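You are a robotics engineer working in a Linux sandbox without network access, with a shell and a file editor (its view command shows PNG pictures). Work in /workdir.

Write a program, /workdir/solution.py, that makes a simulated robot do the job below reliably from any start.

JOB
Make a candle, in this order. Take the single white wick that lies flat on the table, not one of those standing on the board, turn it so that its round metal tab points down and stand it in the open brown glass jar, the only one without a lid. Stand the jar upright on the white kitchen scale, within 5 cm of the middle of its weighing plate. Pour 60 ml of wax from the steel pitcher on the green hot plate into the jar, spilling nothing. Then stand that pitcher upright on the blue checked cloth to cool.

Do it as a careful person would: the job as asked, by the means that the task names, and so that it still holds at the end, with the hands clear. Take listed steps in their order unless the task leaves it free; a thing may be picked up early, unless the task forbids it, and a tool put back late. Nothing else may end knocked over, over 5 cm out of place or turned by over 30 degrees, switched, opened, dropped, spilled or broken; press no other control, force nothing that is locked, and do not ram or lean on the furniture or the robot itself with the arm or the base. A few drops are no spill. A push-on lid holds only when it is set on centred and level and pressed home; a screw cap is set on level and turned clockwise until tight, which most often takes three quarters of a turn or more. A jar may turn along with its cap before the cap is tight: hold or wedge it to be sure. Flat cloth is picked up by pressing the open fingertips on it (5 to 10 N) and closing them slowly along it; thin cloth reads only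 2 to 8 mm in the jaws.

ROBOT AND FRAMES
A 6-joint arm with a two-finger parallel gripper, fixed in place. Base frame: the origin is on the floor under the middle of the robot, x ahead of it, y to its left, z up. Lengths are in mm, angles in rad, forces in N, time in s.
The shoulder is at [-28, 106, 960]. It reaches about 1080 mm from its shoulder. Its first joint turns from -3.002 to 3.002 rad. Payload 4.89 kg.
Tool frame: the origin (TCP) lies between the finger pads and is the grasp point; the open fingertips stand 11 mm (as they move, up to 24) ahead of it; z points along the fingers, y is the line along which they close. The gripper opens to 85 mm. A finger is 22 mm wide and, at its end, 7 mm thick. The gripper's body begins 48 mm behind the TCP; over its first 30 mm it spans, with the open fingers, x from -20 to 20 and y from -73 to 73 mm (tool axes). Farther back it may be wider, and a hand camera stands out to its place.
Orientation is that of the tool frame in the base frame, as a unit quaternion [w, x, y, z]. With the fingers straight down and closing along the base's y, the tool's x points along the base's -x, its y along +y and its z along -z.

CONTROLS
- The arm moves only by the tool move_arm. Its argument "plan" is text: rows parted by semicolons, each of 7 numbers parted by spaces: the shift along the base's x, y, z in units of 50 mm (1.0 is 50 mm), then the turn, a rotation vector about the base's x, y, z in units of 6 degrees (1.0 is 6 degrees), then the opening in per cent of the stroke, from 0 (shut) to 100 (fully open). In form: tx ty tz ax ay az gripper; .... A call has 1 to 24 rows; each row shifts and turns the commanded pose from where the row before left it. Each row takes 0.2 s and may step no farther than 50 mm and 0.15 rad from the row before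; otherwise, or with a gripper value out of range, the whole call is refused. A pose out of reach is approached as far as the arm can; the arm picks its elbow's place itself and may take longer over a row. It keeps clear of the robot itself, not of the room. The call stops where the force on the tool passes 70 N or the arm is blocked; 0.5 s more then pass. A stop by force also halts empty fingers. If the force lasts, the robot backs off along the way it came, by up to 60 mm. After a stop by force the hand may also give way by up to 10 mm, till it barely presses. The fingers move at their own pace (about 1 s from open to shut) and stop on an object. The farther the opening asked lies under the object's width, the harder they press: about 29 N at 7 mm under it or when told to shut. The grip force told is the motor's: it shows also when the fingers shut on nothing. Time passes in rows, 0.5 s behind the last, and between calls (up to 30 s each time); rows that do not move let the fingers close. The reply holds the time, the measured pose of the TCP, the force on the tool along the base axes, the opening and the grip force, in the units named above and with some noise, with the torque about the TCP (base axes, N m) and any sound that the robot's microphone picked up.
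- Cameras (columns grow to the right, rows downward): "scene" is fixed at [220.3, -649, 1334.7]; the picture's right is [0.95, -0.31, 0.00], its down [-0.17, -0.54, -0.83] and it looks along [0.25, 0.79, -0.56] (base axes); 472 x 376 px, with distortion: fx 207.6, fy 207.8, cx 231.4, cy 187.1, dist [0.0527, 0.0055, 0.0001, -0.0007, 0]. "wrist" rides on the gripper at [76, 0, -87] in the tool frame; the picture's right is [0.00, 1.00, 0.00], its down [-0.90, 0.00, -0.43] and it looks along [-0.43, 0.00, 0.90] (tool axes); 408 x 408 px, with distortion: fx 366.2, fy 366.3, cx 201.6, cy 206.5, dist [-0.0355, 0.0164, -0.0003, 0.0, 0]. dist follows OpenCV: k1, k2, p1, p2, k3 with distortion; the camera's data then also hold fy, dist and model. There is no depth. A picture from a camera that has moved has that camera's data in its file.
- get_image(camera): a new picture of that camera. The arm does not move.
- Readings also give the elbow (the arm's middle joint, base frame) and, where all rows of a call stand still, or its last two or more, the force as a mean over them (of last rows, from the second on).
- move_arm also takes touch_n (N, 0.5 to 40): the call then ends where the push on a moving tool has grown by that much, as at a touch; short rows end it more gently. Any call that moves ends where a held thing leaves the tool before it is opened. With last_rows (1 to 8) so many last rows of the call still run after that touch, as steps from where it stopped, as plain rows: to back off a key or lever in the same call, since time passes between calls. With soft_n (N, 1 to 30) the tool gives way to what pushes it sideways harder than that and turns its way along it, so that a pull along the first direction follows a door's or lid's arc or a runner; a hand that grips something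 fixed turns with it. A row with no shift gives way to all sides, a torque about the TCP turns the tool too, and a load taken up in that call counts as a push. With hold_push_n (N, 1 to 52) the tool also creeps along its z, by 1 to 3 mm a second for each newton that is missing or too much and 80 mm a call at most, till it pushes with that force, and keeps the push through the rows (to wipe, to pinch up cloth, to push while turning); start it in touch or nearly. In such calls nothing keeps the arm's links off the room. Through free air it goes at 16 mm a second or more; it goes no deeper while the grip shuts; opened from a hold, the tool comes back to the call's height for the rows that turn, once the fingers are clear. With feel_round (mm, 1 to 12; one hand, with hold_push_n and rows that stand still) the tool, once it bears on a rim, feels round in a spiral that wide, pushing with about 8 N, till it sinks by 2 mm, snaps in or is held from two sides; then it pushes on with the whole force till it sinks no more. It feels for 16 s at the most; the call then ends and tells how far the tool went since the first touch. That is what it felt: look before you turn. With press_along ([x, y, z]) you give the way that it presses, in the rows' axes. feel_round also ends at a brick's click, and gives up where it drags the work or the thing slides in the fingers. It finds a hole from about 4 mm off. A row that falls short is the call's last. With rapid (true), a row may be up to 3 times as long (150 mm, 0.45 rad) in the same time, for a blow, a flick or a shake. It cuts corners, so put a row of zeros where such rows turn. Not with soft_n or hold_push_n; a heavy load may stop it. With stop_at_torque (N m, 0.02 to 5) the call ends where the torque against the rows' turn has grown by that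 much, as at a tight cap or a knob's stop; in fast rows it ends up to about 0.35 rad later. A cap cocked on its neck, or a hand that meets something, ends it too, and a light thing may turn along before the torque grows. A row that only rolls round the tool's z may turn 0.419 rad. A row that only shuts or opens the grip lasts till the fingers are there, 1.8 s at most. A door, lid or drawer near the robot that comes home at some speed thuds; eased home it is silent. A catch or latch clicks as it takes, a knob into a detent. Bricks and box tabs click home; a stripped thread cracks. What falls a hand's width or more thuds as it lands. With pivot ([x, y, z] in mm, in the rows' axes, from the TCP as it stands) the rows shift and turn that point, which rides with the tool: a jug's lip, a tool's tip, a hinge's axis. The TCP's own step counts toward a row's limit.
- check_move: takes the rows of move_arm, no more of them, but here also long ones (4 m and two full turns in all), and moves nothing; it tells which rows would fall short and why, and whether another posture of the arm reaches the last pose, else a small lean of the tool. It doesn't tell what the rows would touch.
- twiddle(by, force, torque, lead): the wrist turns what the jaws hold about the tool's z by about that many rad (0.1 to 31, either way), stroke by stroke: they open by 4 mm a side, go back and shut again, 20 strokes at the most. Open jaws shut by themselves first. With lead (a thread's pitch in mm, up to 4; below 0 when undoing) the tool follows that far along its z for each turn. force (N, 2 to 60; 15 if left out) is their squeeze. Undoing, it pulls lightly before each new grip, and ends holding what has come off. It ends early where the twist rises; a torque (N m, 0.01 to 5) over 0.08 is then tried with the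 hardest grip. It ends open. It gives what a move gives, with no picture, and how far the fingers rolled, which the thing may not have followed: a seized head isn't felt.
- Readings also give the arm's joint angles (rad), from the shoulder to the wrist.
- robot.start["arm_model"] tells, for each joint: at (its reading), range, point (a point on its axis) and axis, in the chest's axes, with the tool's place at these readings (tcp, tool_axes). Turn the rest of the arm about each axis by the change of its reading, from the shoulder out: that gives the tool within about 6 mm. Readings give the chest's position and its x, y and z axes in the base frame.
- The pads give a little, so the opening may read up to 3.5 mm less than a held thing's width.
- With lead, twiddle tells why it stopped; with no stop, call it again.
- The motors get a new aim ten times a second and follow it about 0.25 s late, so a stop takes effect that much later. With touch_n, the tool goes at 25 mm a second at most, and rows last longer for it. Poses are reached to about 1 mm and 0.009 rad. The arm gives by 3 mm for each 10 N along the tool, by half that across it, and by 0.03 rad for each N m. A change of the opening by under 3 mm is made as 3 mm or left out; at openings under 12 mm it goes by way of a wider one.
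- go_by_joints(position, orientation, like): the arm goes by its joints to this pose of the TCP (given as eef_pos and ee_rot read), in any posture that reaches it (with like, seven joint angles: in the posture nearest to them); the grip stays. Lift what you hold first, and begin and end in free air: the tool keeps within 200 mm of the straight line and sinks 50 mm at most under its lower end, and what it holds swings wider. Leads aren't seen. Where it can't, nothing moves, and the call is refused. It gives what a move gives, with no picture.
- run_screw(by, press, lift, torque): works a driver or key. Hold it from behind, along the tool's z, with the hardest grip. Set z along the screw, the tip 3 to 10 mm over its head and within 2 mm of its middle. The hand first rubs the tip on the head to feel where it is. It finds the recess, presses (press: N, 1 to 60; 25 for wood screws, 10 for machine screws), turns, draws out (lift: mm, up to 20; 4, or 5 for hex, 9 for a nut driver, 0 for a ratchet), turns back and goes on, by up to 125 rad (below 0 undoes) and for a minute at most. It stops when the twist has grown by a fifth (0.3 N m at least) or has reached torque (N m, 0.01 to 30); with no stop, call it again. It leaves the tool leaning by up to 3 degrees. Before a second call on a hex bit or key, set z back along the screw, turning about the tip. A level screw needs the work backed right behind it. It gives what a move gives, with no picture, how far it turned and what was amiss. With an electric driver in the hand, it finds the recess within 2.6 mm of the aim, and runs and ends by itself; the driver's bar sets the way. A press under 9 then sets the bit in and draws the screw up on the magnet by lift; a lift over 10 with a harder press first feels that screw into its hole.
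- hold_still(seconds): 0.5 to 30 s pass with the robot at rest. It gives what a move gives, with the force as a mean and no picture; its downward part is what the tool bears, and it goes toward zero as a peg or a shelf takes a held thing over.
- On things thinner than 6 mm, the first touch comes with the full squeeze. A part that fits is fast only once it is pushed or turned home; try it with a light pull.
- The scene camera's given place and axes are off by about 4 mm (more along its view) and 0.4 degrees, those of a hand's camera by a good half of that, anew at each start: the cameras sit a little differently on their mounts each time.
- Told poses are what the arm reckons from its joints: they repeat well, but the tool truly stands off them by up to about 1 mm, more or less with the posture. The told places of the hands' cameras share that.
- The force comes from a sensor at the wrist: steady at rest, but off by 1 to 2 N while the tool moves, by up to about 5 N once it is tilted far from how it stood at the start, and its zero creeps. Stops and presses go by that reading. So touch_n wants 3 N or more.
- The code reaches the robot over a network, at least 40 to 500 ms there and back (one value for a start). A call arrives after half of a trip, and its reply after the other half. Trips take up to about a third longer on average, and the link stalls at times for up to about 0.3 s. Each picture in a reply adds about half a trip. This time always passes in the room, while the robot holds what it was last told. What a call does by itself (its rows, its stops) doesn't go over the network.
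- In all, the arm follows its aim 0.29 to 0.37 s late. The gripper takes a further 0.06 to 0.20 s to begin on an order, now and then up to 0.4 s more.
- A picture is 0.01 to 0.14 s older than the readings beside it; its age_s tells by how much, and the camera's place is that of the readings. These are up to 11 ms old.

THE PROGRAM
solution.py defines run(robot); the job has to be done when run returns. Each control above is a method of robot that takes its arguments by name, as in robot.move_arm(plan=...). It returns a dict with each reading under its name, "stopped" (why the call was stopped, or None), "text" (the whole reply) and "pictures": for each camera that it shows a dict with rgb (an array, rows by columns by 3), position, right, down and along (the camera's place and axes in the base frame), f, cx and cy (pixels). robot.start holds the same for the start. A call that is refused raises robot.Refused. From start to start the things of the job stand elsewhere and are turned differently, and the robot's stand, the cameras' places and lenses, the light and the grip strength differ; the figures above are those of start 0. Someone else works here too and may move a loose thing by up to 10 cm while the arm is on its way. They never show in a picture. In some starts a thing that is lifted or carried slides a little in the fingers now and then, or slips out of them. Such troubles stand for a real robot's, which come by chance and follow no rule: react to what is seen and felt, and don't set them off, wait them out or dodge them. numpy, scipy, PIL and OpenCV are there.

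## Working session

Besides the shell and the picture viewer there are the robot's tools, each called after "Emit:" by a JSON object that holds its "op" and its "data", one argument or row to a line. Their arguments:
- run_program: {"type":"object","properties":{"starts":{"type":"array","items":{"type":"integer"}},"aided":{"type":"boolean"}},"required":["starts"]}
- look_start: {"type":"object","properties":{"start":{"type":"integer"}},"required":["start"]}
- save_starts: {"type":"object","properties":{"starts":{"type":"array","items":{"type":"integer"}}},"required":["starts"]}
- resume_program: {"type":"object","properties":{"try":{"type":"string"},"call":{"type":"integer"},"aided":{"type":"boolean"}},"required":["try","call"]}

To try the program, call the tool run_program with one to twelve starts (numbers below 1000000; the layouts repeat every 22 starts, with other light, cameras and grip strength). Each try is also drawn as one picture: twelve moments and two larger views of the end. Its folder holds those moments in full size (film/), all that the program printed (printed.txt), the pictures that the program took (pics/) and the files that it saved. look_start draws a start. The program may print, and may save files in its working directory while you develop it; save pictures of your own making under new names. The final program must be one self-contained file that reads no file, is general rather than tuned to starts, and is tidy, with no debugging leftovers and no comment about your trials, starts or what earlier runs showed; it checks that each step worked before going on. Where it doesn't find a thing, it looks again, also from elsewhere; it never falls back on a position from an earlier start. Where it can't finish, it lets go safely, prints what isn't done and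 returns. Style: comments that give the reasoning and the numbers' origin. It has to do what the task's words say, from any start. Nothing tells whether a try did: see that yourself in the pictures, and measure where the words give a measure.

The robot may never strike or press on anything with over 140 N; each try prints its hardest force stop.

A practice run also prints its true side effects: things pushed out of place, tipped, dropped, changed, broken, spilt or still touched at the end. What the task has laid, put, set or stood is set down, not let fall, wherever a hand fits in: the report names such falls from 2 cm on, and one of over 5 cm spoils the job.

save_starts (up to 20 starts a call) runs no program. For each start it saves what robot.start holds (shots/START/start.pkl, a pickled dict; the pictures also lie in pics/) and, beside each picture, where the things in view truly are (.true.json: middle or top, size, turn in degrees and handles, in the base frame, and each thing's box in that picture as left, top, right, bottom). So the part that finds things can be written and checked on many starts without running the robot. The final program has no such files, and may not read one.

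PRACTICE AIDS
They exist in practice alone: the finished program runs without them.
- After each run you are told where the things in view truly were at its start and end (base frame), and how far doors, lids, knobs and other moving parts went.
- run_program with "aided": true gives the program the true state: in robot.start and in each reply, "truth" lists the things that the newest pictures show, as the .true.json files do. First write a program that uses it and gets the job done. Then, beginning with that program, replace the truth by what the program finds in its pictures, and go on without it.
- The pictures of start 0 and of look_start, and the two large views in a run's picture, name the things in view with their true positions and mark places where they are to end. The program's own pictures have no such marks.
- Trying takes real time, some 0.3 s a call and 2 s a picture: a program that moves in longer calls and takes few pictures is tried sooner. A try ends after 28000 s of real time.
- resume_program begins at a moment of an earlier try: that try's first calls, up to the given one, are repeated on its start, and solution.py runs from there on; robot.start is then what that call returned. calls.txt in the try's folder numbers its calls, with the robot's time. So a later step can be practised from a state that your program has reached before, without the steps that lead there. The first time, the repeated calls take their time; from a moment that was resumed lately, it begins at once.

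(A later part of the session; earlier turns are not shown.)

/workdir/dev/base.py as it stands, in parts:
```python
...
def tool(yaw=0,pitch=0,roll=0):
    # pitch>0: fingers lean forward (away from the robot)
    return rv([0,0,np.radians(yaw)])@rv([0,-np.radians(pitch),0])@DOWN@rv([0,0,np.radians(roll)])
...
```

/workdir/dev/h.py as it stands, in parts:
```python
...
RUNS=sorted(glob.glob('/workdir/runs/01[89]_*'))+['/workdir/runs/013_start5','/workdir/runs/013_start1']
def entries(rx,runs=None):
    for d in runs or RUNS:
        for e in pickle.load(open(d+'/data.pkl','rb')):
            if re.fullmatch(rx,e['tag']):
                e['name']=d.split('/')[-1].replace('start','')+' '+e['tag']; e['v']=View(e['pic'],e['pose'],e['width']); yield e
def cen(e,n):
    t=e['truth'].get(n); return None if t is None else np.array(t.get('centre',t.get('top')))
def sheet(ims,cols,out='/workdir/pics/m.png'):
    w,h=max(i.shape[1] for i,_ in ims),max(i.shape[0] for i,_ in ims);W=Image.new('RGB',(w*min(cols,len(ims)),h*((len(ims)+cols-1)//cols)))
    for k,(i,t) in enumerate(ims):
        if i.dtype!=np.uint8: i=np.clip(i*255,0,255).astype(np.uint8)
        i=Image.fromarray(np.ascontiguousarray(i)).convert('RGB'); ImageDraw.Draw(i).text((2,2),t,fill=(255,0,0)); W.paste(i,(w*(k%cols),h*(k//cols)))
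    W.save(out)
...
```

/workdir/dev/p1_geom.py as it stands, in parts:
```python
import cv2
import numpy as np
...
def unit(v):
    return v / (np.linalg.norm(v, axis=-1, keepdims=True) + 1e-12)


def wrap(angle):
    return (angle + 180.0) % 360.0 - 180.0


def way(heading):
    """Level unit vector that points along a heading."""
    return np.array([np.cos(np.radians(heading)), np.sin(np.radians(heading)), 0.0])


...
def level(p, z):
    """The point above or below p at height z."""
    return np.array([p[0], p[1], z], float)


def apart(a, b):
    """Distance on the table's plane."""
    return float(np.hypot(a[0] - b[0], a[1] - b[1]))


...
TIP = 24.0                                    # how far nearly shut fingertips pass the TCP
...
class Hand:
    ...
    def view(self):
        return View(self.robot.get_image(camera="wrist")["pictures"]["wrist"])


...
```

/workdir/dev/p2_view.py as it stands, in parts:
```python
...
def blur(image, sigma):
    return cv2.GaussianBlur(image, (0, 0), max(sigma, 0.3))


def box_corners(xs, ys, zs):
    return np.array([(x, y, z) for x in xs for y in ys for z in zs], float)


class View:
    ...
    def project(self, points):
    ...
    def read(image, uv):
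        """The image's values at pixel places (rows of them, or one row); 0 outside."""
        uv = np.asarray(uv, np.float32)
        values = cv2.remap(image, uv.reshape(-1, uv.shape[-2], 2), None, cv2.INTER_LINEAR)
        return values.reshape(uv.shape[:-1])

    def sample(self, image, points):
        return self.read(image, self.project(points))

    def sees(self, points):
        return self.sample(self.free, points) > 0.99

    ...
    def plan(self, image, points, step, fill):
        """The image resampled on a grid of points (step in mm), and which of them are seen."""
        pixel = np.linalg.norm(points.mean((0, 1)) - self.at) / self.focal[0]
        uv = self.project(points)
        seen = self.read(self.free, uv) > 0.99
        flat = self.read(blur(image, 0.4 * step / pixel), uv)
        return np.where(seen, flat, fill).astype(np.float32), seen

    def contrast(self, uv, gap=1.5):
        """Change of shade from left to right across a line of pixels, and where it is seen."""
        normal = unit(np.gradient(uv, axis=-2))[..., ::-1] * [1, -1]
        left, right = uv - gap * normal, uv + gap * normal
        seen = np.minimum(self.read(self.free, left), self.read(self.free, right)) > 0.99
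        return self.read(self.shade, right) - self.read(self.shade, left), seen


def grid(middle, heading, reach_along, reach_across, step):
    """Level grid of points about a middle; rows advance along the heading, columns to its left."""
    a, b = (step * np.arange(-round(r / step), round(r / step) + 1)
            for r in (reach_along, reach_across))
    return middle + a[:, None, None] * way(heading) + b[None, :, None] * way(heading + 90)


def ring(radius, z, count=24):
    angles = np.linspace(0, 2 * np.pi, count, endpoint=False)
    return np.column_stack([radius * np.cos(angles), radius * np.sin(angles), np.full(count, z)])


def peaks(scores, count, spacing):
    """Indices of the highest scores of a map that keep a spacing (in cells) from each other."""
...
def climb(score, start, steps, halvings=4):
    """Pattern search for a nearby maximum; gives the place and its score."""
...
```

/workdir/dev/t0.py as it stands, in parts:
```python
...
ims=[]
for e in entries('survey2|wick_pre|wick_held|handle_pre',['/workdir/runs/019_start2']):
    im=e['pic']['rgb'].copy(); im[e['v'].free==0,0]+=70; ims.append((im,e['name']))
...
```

View /workdir/pics/m.png

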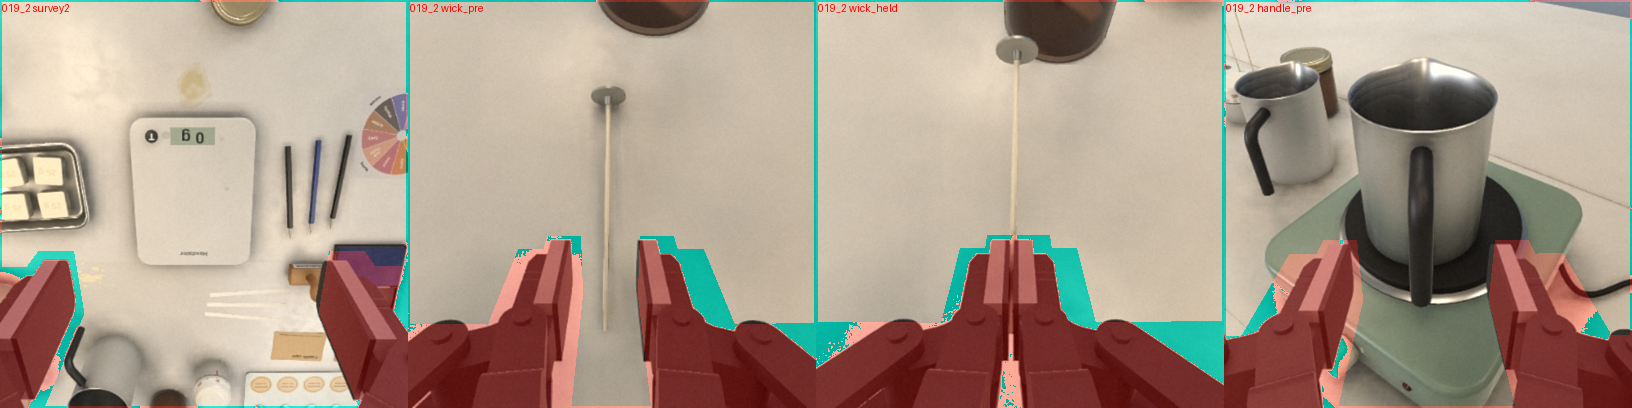

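```bash
cd /workdir && cat > dev/p3_find.py <<'E'


# ---------------------------------------------------------------------------------------------
# Finding the things.  Their sizes are known; their places come from the pictures alone.
# Each finder gives a Sighting, or None.  With `near`, it only searches around that place.
# ---------------------------------------------------------------------------------------------

TABLE = 740.0                                 # height of the table top
PAN = TABLE + 18                              # the scale's weighing plate
PLATE = TABLE + 74                            # the hot plate's disc

JAR_RADIUS, JAR_HEIGHT, JAR_MOUTH = 35.5, 85.5, 29.5
JAR_SHELL = np.vstack([ring(34, 0.5, 36), ring(JAR_RADIUS, 4, 36), ring(JAR_RADIUS, 68, 36),
                       ring(32.5, JAR_HEIGHT, 36)])
JAR_CORE = np.vstack([ring(28, z, 8) for z in (8, 40, 75)] + [ring(10, z, 3) for z in (8, 40, 75)])

WICK_LENGTH, TAB_RADIUS = 120.0, 9.5

BUTTON_TO_DISPLAY = 55.0                      # sideways, between their middles
DISPLAY_TO_PAN = 102.0                        # from the display's middle to the plate's

PITCHER_RADIUS, PITCHER_HEIGHT = 44.5, 115.0
LIP = np.array([55.0, 0.0, PITCHER_HEIGHT])   # pitcher's frame: x to the spout, z up from its base
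TOE = np.array([44.0, 0.0, 0.0])              # the base's edge under the spout

CLOTH_SIDE = 260.0

Sighting = namedtuple("Sighting", "at heading score")


def search_area(view, z, near, reach):
    return view.aim(z) if near is None else (level(near, z), reach)


def best_of(sightings, least):
    best = max(sightings, key=lambda s: s.score, default=None)
    return best if best is not None and best.score >= least else None


def brownness(view):
    """Amber glass is dim, and redder than it is yellow; gold, wood and wax are yellower."""
    return ((view.grey < 0.85) & (view.redness > 0.05) & (view.yellowness > -0.01)
            & (view.yellowness < 1.4 * view.redness + 0.02)).astype(np.float32)


def jar_outline_score(view, foot, gap):
    """How much of the jar's outline is seen as darker inside than outside (0 to 1)."""
    hull = cv2.convexHull(view.project(foot + JAR_SHELL).astype(np.float32))[:, 0]
    hull = np.vstack([hull, hull[:1]])
    run = np.r_[0, np.cumsum(np.linalg.norm(np.diff(hull, axis=0), axis=1))]
    even = np.linspace(0, run[-1], 72)
    change, seen = view.contrast(np.column_stack([np.interp(even, run, c) for c in hull.T]), gap)
    return np.tanh(-change[seen] / 0.3).sum() / max(seen.sum(), 45)


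def find_jar(view, near=None, floor=TABLE):
    """The foot of an upright brown jar whose mouth shows brown too, so has no lid on it."""
    brown = brownness(view)
    middle, reach = search_area(view, floor + 40, near, 130)
    feet = grid(level(middle, floor), 0, reach, reach, 7)
    filled = view.sample(brown * view.free, feet.reshape(-1, 1, 3) + JAR_CORE).mean(1)
    filled = blur(filled.reshape(feet.shape[:2]), 0.7)
    found = []
    for index in peaks(filled, 3, 8):
        if filled[index] < 0.25:
            break
        xy = feet[index][:2]
        size = view.focal[0] / np.linalg.norm(feet[index] - view.at)          # pixels per mm
        for gap, step in ((8 * size, 6), (3 * size, 2), (1.5, 1)):
            xy, score = climb(lambda xy: jar_outline_score(view, level(xy, floor), gap),
                              xy, [step, step], 2)
        foot = level(xy, floor)
        mouth = foot + np.vstack([ring(r, JAR_HEIGHT, 12) for r in (8, 16, 24)])
        seen = view.sees(mouth)
        if seen.sum() < 12 or view.sample(brown, mouth[seen]).mean() > 0.3:
            found.append(Sighting(foot, 0.0, score))
    return best_of(found, 0.5)


def cord_image(view):
    """Brightness, with weight on the cord's cream colour."""
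    red, green, blue = cv2.split(view.colour)
    return red + green - blue


def cord_scores(view, image, middle, heading, reach, step):
    """For each place of a grid, how clearly a cord lies there along the heading."""
    points = grid(middle, heading, reach[0], reach[1], step)
    flat, seen = view.plan(image, points, step, 0.0)
    piece, flank = round(22 / step), round(3.5 / step)
    flat = cv2.blur(flat, (1, piece))
    left, right = np.roll(flat, flank, 1), np.roll(flat, -flank, 1)
    # A thin pale line with plain table on both sides, unlike the gleam on a pen or a tray.
    ridge = np.where(np.minimum(left, right) > 0.7, flat - np.maximum(left, right), -0.1)
    pieces = np.sort([np.roll(ridge, k * piece, 0) for k in range(-2, 3)], axis=0)
    return points, pieces[:3].mean(0)


def find_wick(view, near=None):
    """The middle of a wick that lies flat, and the heading from its free end to its tab."""
    image = cord_image(view)
    middle, reach = search_area(view, TABLE + 5, near, 170)
    lines = []
    for heading in np.arange(0, 180, 2.5):
        points, scores = cord_scores(view, image, middle, heading, (reach, reach), 1.2)
        lines += [Sighting(points[i], heading, scores[i]) for i in peaks(scores, 2, 25)]
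    found = []
    for _ in range(6):
        line = max(lines, key=lambda s: s.score)
        if line.score < 0.012:
            break
        found.append(examine_cord(view, image, line))
        lines = [s for s in lines if apart(s.at, line.at) > 15] or [line._replace(score=0)]
    return best_of(found, 0.015)


def examine_cord(view, image, line):
    """Settle a line's place, and see that it has a wick's length and a tab at one end."""
    def strip(shift, turn):
        points = grid(line.at + shift * way(line.heading + 90), line.heading + turn, 100, 12, 1.0)
        return points, *view.plan(image, points, 0.7, 1.0)

    def ridge(flat):
        return flat[:, 11:14].mean(1) - (flat[:, 8] + flat[:, 9] + flat[:, 15] + flat[:, 16]) / 4

    (shift, turn), _ = climb(lambda x: ridge(strip(*x)[1])[55:146].mean(), [0, 0], [0.8, 1.0], 3)
    points, flat, seen = strip(shift, turn)
    cord = np.clip(ridge(flat), -0.02, 2 * line.score) - 0.4 * line.score
    # The tab stands on its edge across the cord: it and its shadow are darker than the table.
    wings = np.minimum(flat[:, 4:10].mean(1), 1.3) + np.minimum(flat[:, 15:21].mean(1), 1.3)
    dark = np.median(wings) - np.convolve(wings, np.ones(5) / 5, "same")
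    half = round(WICK_LENGTH / 2)
    fits = [(cord[at - half + 3:at + half - 2].mean() + 0.05 * dark[at + end * (half - 2)], at, end)
            for at in range(half + 5, len(cord) - half - 5) for end in (1, -1)]
    _, at, end = max(fits)
    has_tab = dark[at + end * (half - 2)] > 0.12 and seen[at + end * half, 12]
    return Sighting(points[at, 12], wrap(line.heading + turn + (0 if end > 0 else 180)),
                    line.score if has_tab else 0.0)
E
sed -i 's/^import cv2$/from collections import namedtuple\n\nimport cv2/' dev/p1_geom.py
cat > dev/t1.py <<'E'
exec(open('/workdir/dev/h.py').read())
import collections
R=collections.defaultdict(list); t0=time.time();n=0
for e in entries('survey.|jar_top|jar_wick_far|wick_stood|jar_wick_top|jar_pre|jar_left|scale_jar|pitcher_top|cloth_top|scale_top'):
    v=e['v']; c=cen(e,'candle jar'); fl=TABLE if c is None or c[2]<790 else PAN
    near=None if e['tag'].startswith(('survey','pitcher','cloth')) else c+[25,-20,0]
    s=find_jar(v,near,fl); n+=1
    vis=0 if c is None else v.sees(level(c,fl)+JAR_SHELL).mean()
    if s is None:
        if vis>0.7: print('MISS',e['name'],round(vis,2))
    elif c is None or apart(s.at,c)>6: print('OFF',e['name'],np.round(s.at),c,round(s.score,2),round(vis,2))
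    else: R[e['tag']].append((apart(s.at,c),s.score))
for k,a in R.items(): a=np.array(a); print(k,len(a),'err mean %.1f max %.1f'%(a[:,0].mean(),a[:,0].max()),'score min %.2f'%a[:,1].min())
print((time.time()-t0)/n)
E
python dev/t1.py
cat > dev/t2.py <<'E'
exec(open('/workdir/dev/h.py').read())
import collections
R=collections.defaultdict(list); t0=time.time();n=0
for e in entries(sys.argv[1] if len(sys.argv)>1 else 'survey.|wick_top|wick_pre'):
    v=e['v']; c=cen(e,'waxed wick')
    near=None if e['tag'].startswith(('survey')) else c+[15,-10,0]
    s=find_wick(v,near); n+=1
    vis=0 if c is None else v.sees(c+np.outer(np.linspace(-60,60,9),way(24))).mean()
    if s is None:
        if vis>0.95: print('MISS',e['name'],round(vis,2))
    elif c is None or apart(s.at,c)>6 or not 20<s.heading<80: print('OFF',e['name'],np.round(s.at),c,round(s.heading),round(s.score,3),round(vis,2))
    else: R[e['tag']].append((apart(s.at,c),s.score,(s.at-c)@way(s.heading),s.heading))
for k,a in R.items(): a=np.array(a); print(k,len(a),'err mean %.1f max %.1f'%(a[:,0].mean(),a[:,0].max()),'score min %.3f'%a[:,1].min(),'along %.1f'%a[:,2].mean(),np.round(a[:,3]))
print((time.time()-t0)/n)
E
python dev/t2.py
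```

```text
MISS 018_1 survey3 1.0
MISS 018_1 jar_top 1.0
MISS 018_1 jar_wick_far 1.0
MISS 018_1 wick_stood 0.96
MISS 018_1 jar_wick_top 1.0
MISS 018_1 jar_pre 1.0
MISS 018_1 jar_left 1.0
MISS 018_1 scale_jar 1.0
MISS 018_2 survey4 1.0
MISS 018_2 jar_top 1.0
MISS 018_2 jar_wick_far 1.0
MISS 018_2 wick_stood 0.97
MISS 018_2 jar_wick_top 1.0
MISS 018_2 jar_pre 1.0
MISS 018_2 jar_left 1.0
MISS 018_2 scale_jar 1.0
MISS 018_3 survey4 1.0
MISS 018_3 jar_top 1.0
MISS 018_3 jar_wick_far 1.0
MISS 018_3 wick_stood 0.94
MISS 018_3 jar_wick_top 1.0
MISS 018_3 jar_pre 1.0
MISS 018_3 jar_left 1.0
MISS 018_3 scale_jar 1.0
MISS 018_5 survey3 1.0
MISS 018_5 jar_top 1.0
MISS 018_5 jar_wick_far 1.0
MISS 018_5 wick_stood 0.94
MISS 018_5 jar_wick_top 1.0
MISS 018_5 jar_pre 1.0
MISS 018_5 jar_left 1.0
MISS 018_5 scale_jar 1.0
MISS 019_10 survey2 1.0
MISS 019_10 survey3 1.0
MISS 019_10 jar_top 1.0
MISS 019_10 jar_wick_far 1.0
MISS 019_10 wick_stood 0.98
MISS 019_10 jar_wick_top 1.0
MISS 019_12 survey4 0.85
MISS 019_12 jar_top 1.0
MISS 019_12 jar_wick_far 1.0
MISS 019_12 wick_stood 0.98
MISS 019_12 jar_wick_top 1.0
MISS 019_12 jar_pre 1.0
MISS 019_12 jar_left 1.0
MISS 019_12 scale_jar 1.0
MISS 019_13 survey3 1.0
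MISS 019_13 jar_top 1.0
MISS 019_13 jar_wick_far 1.0
MISS 019_13 wick_stood 0.94
MISS 019_13 jar_wick_top 1.0
MISS 019_13 jar_pre 1.0
MISS 019_13 jar_left 1.0
MISS 019_13 scale_jar 1.0
MISS 019_14 survey3 1.0
MISS 019_14 jar_top 1.0
MISS 019_14 jar_wick_far 1.0
MISS 019_14 wick_stood 0.98
MISS 019_14 jar_wick_top 1.0
MISS 019_14 jar_pre 1.0
MISS 019_14 jar_left 1.0
MISS 019_14 scale_jar 1.0
MISS 019_15 survey3 1.0
MISS 019_15 jar_top 1.0
MISS 019_15 jar_wick_far 1.0
MISS 019_15 wick_stood 0.92
MISS 019_15 jar_wick_top 1.0
MISS 019_2 survey4 1.0
MISS 019_2 jar_top 1.0
MISS 019_2 jar_wick_far 1.0
MISS 019_2 wick_stood 0.98
MISS 019_2 jar_wick_top 1.0
MISS 019_2 jar_pre 1.0
MISS 019_2 jar_left 1.0
MISS 019_2 scale_jar 1.0
MISS 019_4 survey2 1.0
MISS 019_4 survey3 1.0
MISS 019_4 jar_top 1.0
MISS 019_4 jar_wick_far 1.0
MISS 019_4 wick_stood 0.92
MISS 019_4 jar_wick_top 1.0
MISS 019_7 survey3 1.0
MISS 019_7 jar_top 1.0
MISS 019_7 jar_wick_far 1.0
MISS 019_7 wick_stood 0.94
MISS 019_7 jar_wick_top 1.0
MISS 019_7 jar_pre 1.0
MISS 019_7 jar_left 1.0
MISS 019_7 scale_jar 1.0
MISS 019_8 survey2 0.83
OFF 019_8 survey3 [564. 212. 740.] [544. 235. 783.] 0.54 0.89
MISS 019_8 jar_top 1.0
MISS 019_8 jar_wick_far 1.0
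MISS 019_8 wick_stood 0.92
MISS 019_8 jar_wick_top 1.0
MISS 019_9 survey3 1.0
MISS 019_9 jar_top 1.0
MISS 019_9 jar_wick_far 1.0
MISS 019_9 wick_stood 0.98
MISS 019_9 jar_wick_top 1.0
MISS 019_9 jar_pre 1.0
MISS 019_9 jar_left 1.0
MISS 019_9 scale_jar 1.0
MISS 013_5 survey3 1.0
MISS 013_5 jar_top 1.0
MISS 013_5 jar_wick_far 1.0
MISS 013_5 wick_stood 0.94
MISS 013_5 jar_wick_top 1.0
MISS 013_5 jar_pre 1.0
MISS 013_5 jar_left 1.0
MISS 013_5 scale_jar 1.0
MISS 013_1 survey3 1.0
MISS 013_1 jar_top 1.0
MISS 013_1 jar_wick_far 1.0
MISS 013_1 wick_stood 0.92
MISS 013_1 jar_wick_top 1.0
MISS 013_1 jar_pre 1.0
MISS 013_1 jar_left 1.0
MISS 013_1 scale_jar 1.0
0.06370292933641282
OFF 018_1 survey0 [ 944. -350.  745.] [445.  56. 745.] 168 0.023 0.0
OFF 018_1 survey1 [1172.  -48.  745.] [445.  56. 745.] 90 0.034 0.0
OFF 018_1 survey2 [874. 532. 745.] [445.  56. 745.] 94 0.042 0.0
OFF 018_2 survey0 [748.  33. 745.] [495.   6. 745.] 3 0.049 0.22
OFF 018_2 survey1 [ 715. -110.  745.] [495.   6. 745.] -123 0.018 0.0
OFF 018_2 survey2 [796. 156. 745.] [495.   6. 745.] 92 0.028 0.0
OFF 018_3 survey0 [737. -19. 745.] [495.  56. 745.] -108 0.022 0.0
OFF 018_3 survey1 [814. 231. 745.] [495.  56. 745.] -88 0.021 0.0
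OFF 018_3 survey2 [749. 145. 745.] [495.  56. 745.] 93 0.032 0.0
OFF 018_5 survey0 [ 937. -419.  745.] [445.   6. 745.] 110 0.026 0.0
OFF 018_5 survey1 [1263.  -11.  745.] [445.   6. 745.] -112 0.042 0.0
OFF 018_5 survey2 [877. 486. 745.] [445.   6. 745.] 94 0.045 0.0
OFF 019_10 survey0 [1045. -350.  745.] None 171 0.033 0
OFF 019_10 survey1 [859. 228. 745.] None -87 0.08 0
OFF 019_10 survey2 [846. 147. 745.] None 93 0.032 0
OFF 019_12 survey0 [ 995. -351.  745.] [495.  56. 745.] 171 0.029 0.0
OFF 019_12 survey1 [811. 208. 745.] [495.  56. 745.] -87 0.032 0.0
OFF 019_12 survey2 [796. 152. 745.] [495.  56. 745.] 90 0.043 0.0
OFF 019_13 survey0 [746.  35. 745.] [495.   6. 745.] 4 0.029 0.0
OFF 019_13 survey1 [811. 190. 745.] [495.   6. 745.] -86 0.025 0.0
OFF 019_13 survey2 [743. 176. 745.] [495.   6. 745.] 92 0.026 0.0
OFF 019_14 survey0 [ 652. -345.  745.] [445. 106. 745.] -90 0.034 0.0
OFF 019_14 survey1 [ 749. -170.  745.] [445. 106. 745.] 92 0.023 0.0
OFF 019_14 survey2 [650. 201. 745.] [445. 106. 745.] -88 0.023 0.0
OFF 019_14 survey3 [705. 324. 745.] [445. 106. 745.] -176 0.092 0.89
OFF 019_14 survey4 [647. 141. 745.] [445. 106. 745.] 94 0.044 1.0
MISS 019_14 wick_top 1.0
MISS 019_14 wick_top 1.0
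OFF 019_15 survey0 [ 996. -287.  745.] [495. 106. 745.] 178 0.019 0.0
OFF 019_15 survey1 [815. 243. 745.] [495. 106. 745.] -87 0.151 0.0
OFF 019_15 survey2 [800. 153. 745.] [495. 106. 745.] 129 0.025 0.0
OFF 019_15 survey3 [469. 101. 745.] [495. 106. 745.] 22 0.022 0.67
OFF 019_2 survey0 [748.  33. 745.] [495.   6. 745.] 3 0.048 0.22
OFF 019_2 survey2 [744. 176. 745.] [495.   6. 745.] 91 0.021 0.0
OFF 019_4 survey0 [1052. -292.  745.] [545. 106. 745.] 178 0.025 0.0
OFF 019_4 survey1 [868. 228. 745.] [545. 106. 745.] -87 0.043 0.0
OFF 019_4 survey2 [1023.  546.  745.] [545. 106. 745.] -96 0.022 0.0
OFF 019_7 survey0 [1002. -345.  745.] None 171 0.029 0
OFF 019_7 survey1 [813. 213. 745.] None -87 0.094 0
OFF 019_7 survey2 [974. 505. 745.] None -96 0.03 0
OFF 019_8 survey0 [1058. -348.  745.] [545.  56. 745.] 171 0.036 0.0
OFF 019_8 survey1 [868. 223. 745.] [545.  56. 745.] -87 0.067 0.0
OFF 019_8 survey2 [804. 140. 745.] [545.  56. 745.] 94 0.033 0.0
OFF 019_8 survey4 [551.  56. 745.] [545.  56. 745.] 24 0.06 1.0
OFF 019_9 survey0 [ 999. -401.  745.] [495.   6. 745.] 164 0.02 0.11
OFF 019_9 survey1 [811. 197. 745.] [495.   6. 745.] -86 0.02 0.0
OFF 013_5 survey0 [ 937. -419.  745.] [445.   6. 745.] 110 0.026 0.0
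OFF 013_5 survey1 [1263.  -11.  745.] [445.   6. 745.] -112 0.042 0.0
OFF 013_5 survey2 [877. 486. 745.] [445.   6. 745.] 94 0.045 0.0
OFF 013_1 survey0 [ 964. -403.  745.] [445.  56. 745.] -72 0.035 0.0
OFF 013_1 survey2 [873. 532. 745.] [445.  56. 745.] 94 0.028 0.0
survey4 14 err mean 2.7 max 4.8 score min 0.043 along -0.2 [24. 23. 24. 24. 24. 24. 24. 24. 23. 24. 24. 23. 24. 24.]
wick_top 27 err mean 2.4 max 4.9 score min 0.071 along -0.4 [24. 64. 24. 43. 24. 54. 24. 55. 24. 24. 54. 24. 44. 24. 54. 24. 44. 24.
 24. 54. 24. 24. 44. 24. 54. 24. 64.]
wick_pre 15 err mean 3.6 max 5.9 score min 0.074 along 3.0 [64. 43. 54. 55. 24. 54. 44. 54. 43. 24. 54. 24. 44. 54. 64.]
3.8469345893859863
```

```bash
cd /workdir && sed -i 's/np.tanh(-change\[seen\] \/ 0.3)/np.tanh(change[seen] \/ 0.3)/' dev/p3_find.py && python dev/t1.py | tail -25 && cat > dev/t3.py <<'E'
exec(open('/workdir/dev/h.py').read())
ims=[]
for e in list(entries('survey3',['/workdir/runs/019_start2','/workdir/runs/019_start9']))+list(entries('wick_held',['/workdir/runs/019_start2','/workdir/runs/019_start9'])):
    v=e['v'];p,R=e['pose'];w=e['width']; im=cv2.resize(e['pic']['rgb'],None,fx=3,fy=3,interpolation=cv2.INTER_CUBIC)
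    im=np.clip(im*1.4,0,255).astype(np.uint8)
    tip=TIP-13*(w/85)**2
    for s in(1,-1):
        for a,b in [((11,0,0),(11,7,0)),((11,0,0),(11,0,-37)),((11,7,0),(11,7,-37)),((11,0,0),(-11,0,0))]:
            P=np.linspace(a,b,12)+[0,w/2,tip]; uv=v.project(p+P*[1,s,1]@R.T)*3+1
            for u,x in uv: cv2.circle(im,(int(u),int(x)),1,(0,255,0),-1)
    im=im[690:1100]; im=np.hstack([im[:,:300],im[:,-300:]]) if w>50 else im[:,310:910]
    ims.append((im,e['name']))
sheet(ims,2)
E
python dev/t3.py
```

```text
OFF 019_10 survey2 [604. 389. 740.] [609. 393. 783.] 0.96 1.0
OFF 019_10 jar_wick_far [604. 390. 740.] [609. 393. 783.] 0.75 1.0
OFF 019_10 wick_stood [600. 390. 740.] [609. 393. 783.] 0.8 0.98
OFF 019_12 survey4 [528. 184. 740.] [526. 174. 783.] 0.63 0.85
OFF 019_12 wick_stood [529. 168. 740.] [526. 174. 783.] 0.71 0.98
OFF 019_13 survey0 [ 771. -111.  740.] [536. 268. 783.] 0.59 0.0
OFF 019_14 survey2 [1119.  440.  740.] [432. 342. 783.] 0.61 0.0
MISS 019_14 wick_stood 0.98
MISS 019_14 jar_pre 1.0
MISS 019_14 jar_left 1.0
OFF 019_2 survey0 [ 774. -113.  740.] [616.  84. 783.] 0.59 0.0
OFF 019_8 wick_stood [550. 232. 740.] [544. 235. 783.] 0.74 0.92
OFF 013_5 survey2 [1120.  340.  740.] [365. 284. 783.] 0.73 0.0
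OFF 013_1 survey2 [1118.  388.  740.] [344. 396. 783.] 0.72 0.0
survey3 13 err mean 2.8 max 4.7 score min 0.74
jar_top 16 err mean 2.5 max 5.1 score min 0.90
jar_wick_far 15 err mean 2.3 max 5.3 score min 0.61
wick_stood 12 err mean 2.5 max 6.0 score min 0.78
jar_wick_top 16 err mean 2.3 max 5.4 score min 0.64
jar_pre 11 err mean 2.8 max 5.6 score min 0.61
jar_left 11 err mean 3.7 max 5.9 score min 0.67
scale_jar 12 err mean 2.1 max 3.4 score min 0.58
survey4 5 err mean 2.4 max 3.9 score min 0.61
survey2 3 err mean 2.3 max 3.0 score min 0.84
0.05642529398994108
```

View /workdir/pics/m.png

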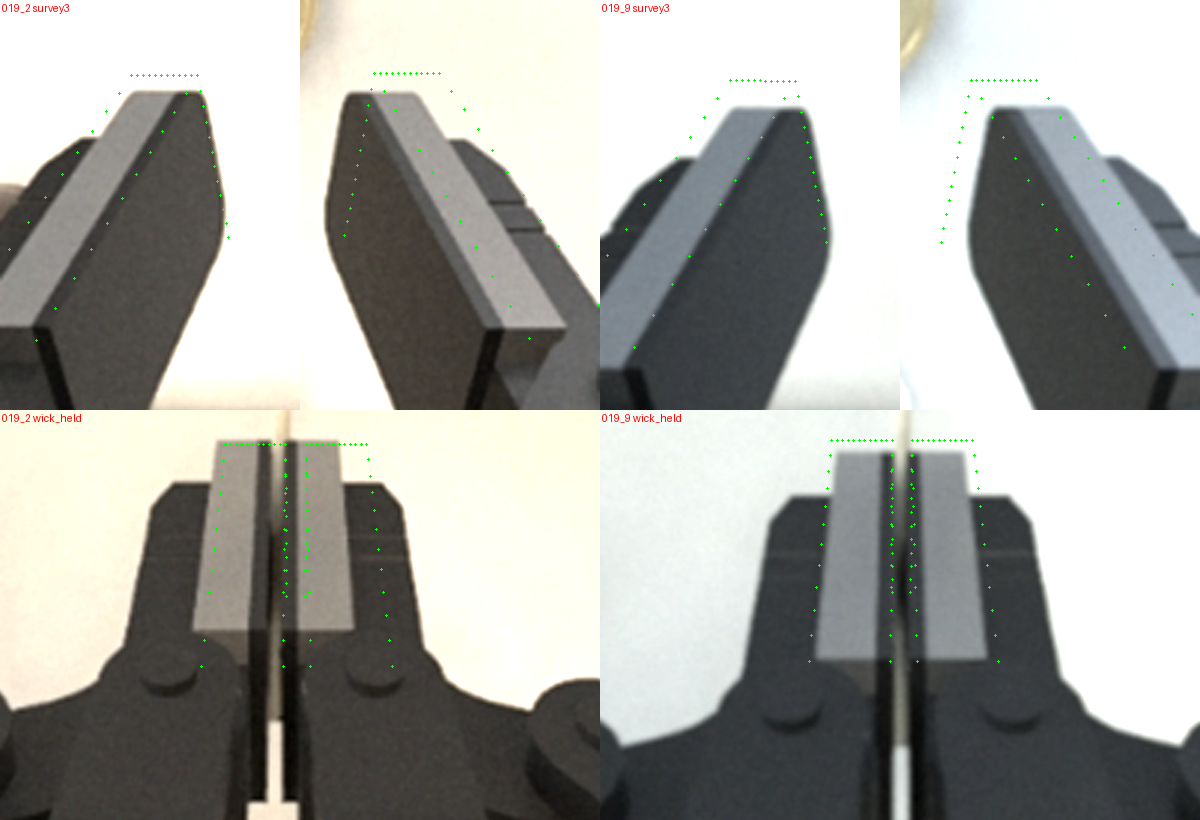

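```bash
cd /workdir && cat > dev/t4.py <<'E'
exec(open('/workdir/dev/h.py').read())
def face_score(v,w,x,gap,dims=(1.6,6.3,-12.5,19.5,11)):
    p,R=v.tool; y0,y1,z0,z1,fx=dims; tot=0
    for s in(1,-1):
        c=np.array([(fx,y0,z1-1),(fx,y0,z0),(fx,y1,z0),(fx,y1,z1-10)])+[0,w/2,0]
        L=np.linspace(c[:-1],c[1:],14,axis=1)[:,1:-1]
        uv=v.project(p+(L*[1,s,1]-x)@R.T)
        n=unit(np.gradient(uv,axis=-2))[...,::-1]*[1,-1]
        d=s*(v.read(v.shade,uv+gap*n)-v.read(v.shade,uv-gap*n))
        tot+=np.tanh(SG*d/.5).mean()
    return tot/2
SG=1
out={}
for e in entries('handle_pre'):
    v=e['v'];w=e['width']
    if not out:
        a=max(face_score(v,w,np.array(x),3) for x in box_corners(*[range(-4,5,2)]*3)); SG=-1
        b=max(face_score(v,w,np.array(x),3) for x in box_corners(*[range(-4,5,2)]*3)); SG=1 if a>b else -1; print('sign',SG)
    x=max(box_corners(*[np.arange(-6,7,1.5)]*3),key=lambda x:face_score(v,w,x,3))
    x,s=climb(lambda x:face_score(v,w,x,1.5),x,[.6]*3)
    y,s2=climb(lambda y:face_score(v,w,y[:3],1.2,(1.6,y[3],-12.5,19.5,11)),[*x,6.3],[.3]*4)
    out[e['name'].split()[0]]=y[:3]; print(e['name'],np.round(x,1),round(s,2),np.round(y,1),round(s2,2))
# truth-derived offsets
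for d in RUNS:
    k=d.split('/')[-1].replace('start','')
    if k not in out: continue
    A=[];b=[]
    for e in entries('jar_top|jar_wick_far|jar_wick_top|jar_pre|jar_left|scale_jar|wick_stood',[d]):
        v=e['v'];c=cen(e,'candle jar');fl=TABLE if c[2]<790 else PAN;R=v.tool[1]
        s=find_jar(v,c,fl)
        if s is None: continue
        at=v.at.copy();J=[]
        for ax in range(3):
            v.at=at+2*R[:,ax]; xy,_=climb(lambda xy:jar_outline_score(v,level(xy,fl),1.5),s.at[:2],[1.5,1.5],5); J.append((xy-s.at[:2])/2)
        A.append(np.array(J).T);b.append((c-s.at)[:2])
    A=np.vstack(A);b=np.hstack(b); t=np.linalg.lstsq(A,b,rcond=None)[0]
    print(k,'truth',np.round(t,1),'pads',np.round(out[k],1),'rms raw %.1f best %.1f pads %.1f'%(np.sqrt((b**2).mean()),(b-A@t).std(),np.sqrt(((b-A@out[k])**2).mean())))
E
python dev/t4.py
```

```text
sign 1
018_1 handle_pre [-0.3  0.9  6.7] 0.76 [0.  0.9 6.4 6.6] 0.73
018_3 handle_pre [ 1.1 -1.8 -0.2] 0.73 [ 1.8 -1.8 -1.1  6.9] 0.7
018_5 handle_pre [ 0.8 -0.6  4.4] 0.78 [ 1.2 -0.6  3.9  6.6] 0.75
019_12 handle_pre [-1.9  0.4  1.5] 0.77 [-1.5  0.4  1.2  6.6] 0.74
019_13 handle_pre [0.1 1.8 2.2] 0.77 [0.6 1.8 1.6 6.7] 0.74
019_14 handle_pre [-2.8 -1.7  4.4] 0.66 [-2.2 -1.7  3.5  6.8] 0.65
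019_2 handle_pre [ 0.9  2.2 -1.4] 0.75 [ 1.3  2.2 -2.   6.7] 0.71
019_7 handle_pre [-2.8 -4.1  7.6] 0.76 [-2.2 -4.1  7.   6.8] 0.73
019_9 handle_pre [-0.9  0.4  4.6] 0.69 [-0.1  0.5  3.7  6.9] 0.67
013_5 handle_pre [ 1.  -0.8  4.4] 0.77 [ 1.6 -0.7  3.9  6.8] 0.75
018_1 truth [ 0.6  0.5 -0.3] pads [0.  0.9 6.4] rms raw 2.1 best 1.7 pads 2.7
018_3 truth [ 0.5  0.8 -0.5] pads [ 1.8 -1.8 -1.1] rms raw 1.4 best 1.2 pads 2.5
018_5 truth [-0.1 -1.1 -0.5] pads [ 1.2 -0.6  3.9] rms raw 0.9 best 0.5 pads 2.1
019_12 truth [-4.   2.   2.8] pads [-1.5  0.4  1.2] rms raw 3.5 best 0.9 pads 2.4
019_13 truth [ 0.2  1.  -1.3] pads [0.6 1.8 1.6] rms raw 1.9 best 1.8 pads 2.2
019_14 truth [-5.2 -0.1  4.9] pads [-2.2 -1.7  3.5] rms raw 2.3 best 0.7 pads 2.1
019_2 truth [  4.9   2.2 -10.1] pads [ 1.3  2.2 -2. ] rms raw 4.5 best 1.1 pads 3.3
019_7 truth [ 0.2 -3.5 -0.7] pads [-2.2 -4.1  7. ] rms raw 3.3 best 2.0 pads 3.5
019_9 truth [-0.8 -1.9  0.8] pads [-0.1  0.5  3.7] rms raw 1.5 best 0.5 pads 2.0
013_5 truth [ 2.1 -1.  -2.1] pads [ 1.6 -0.7  3.9] rms raw 2.6 best 1.9 pads 2.4
```

```bash
cd /workdir && python - <<'E'
s=open('dev/t4.py').read()
s=s[:s.index('# truth-derived')].replace("; print(e['name'],np.round(x,1),round(s,2),np.round(y,1),round(s2,2))","")+'''
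for d in RUNS:
    k=d.split('/')[-1].replace('start','')
    if k not in out: continue
    o=[]
    for e in entries('jar_top|wick_top|jar_wick_top|scale_jar|jar_pre',[d]):
        v=e['v'];R=v.tool[1]
        if e['tag']=='wick_top':
            if o and o[-1][0]=='w': continue
            c=cen(e,'waxed wick'); s=find_wick(v,c)
        else: c=cen(e,'candle jar');fl=TABLE if c[2]<790 else PAN; s=find_jar(v,c,fl)
        if s is None: continue
        err=level(c-s.at,0); o.append((e['tag'][0],np.round(v.axes[:2]@err,1)))
    print(k,'pads',np.round(v.axes@R@out[k],1),'|',*[a+str(b) for a,b in o])
'''
open('dev/t4.py','w').write(s)
E
python dev/t4.py
```

```text
sign 1
018_1 pads [ 1.  -2.8  5.8] | j[2.  2.3] w[2.2 0.3] j[-0.8  0.6] j[-1.3 -1.8] s[2.  1.9]
018_3 pads [-1.8 -1.1 -1.8] | j[ 1.1 -0.3] w[1.  0.8] j[ 0.8 -0.6] j[ 0.6 -0.8] s[0.5 1. ]
018_5 pads [-0.6 -2.8  3. ] | j[-1.4  0.2] w[-1.9 -0.3] j[-0.5  0.8] j[-0.4 -0.1] s[-1.5  0.5]
019_12 pads [0.4 0.9 1.8] | j[2.8 2.5] w[2.4 1.3] j[1.7 4.6] j[1.7 1.6] s[1.5 2.9]
019_13 pads [ 1.8 -1.3  1.2] | j[1.6 1.3] w[1.3 1.1] j[1.  1.6] j[0.5 0.3] s[1.  1.9]
019_14 pads [-1.7  0.5  4.1] | j[0.6 2.4] j[-0.7  3.7] s[0. 0.]
019_2 pads [ 2.2 -0.4 -2.3] | j[ 2.2 -1.2] w[ 2.  -0.8] j[1.8 0.2] j[ 1.8 -2.8] s[ 2.5 -0. ]
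019_7 pads [-4.1 -1.   7.2] | j[-2.5  1.8] w[-2.9 -0.1] j[-4.5  1.4] j[-4.9 -0.9] s[-2.5 -0. ]
019_9 pads [ 0.5 -1.4  3.4] | j[-1.6 -1.2] w[-2.4 -1.3] j[-1.9  0.6] j[-1.7  0.4] s[-2.   0.5]
013_5 pads [-0.7 -3.1  2.8] | j[-1.4  0.2] w[-2.2  0.4] j[-0.3  0.4] j[-1.4 -2.2] s[-1.5  1. ]
```

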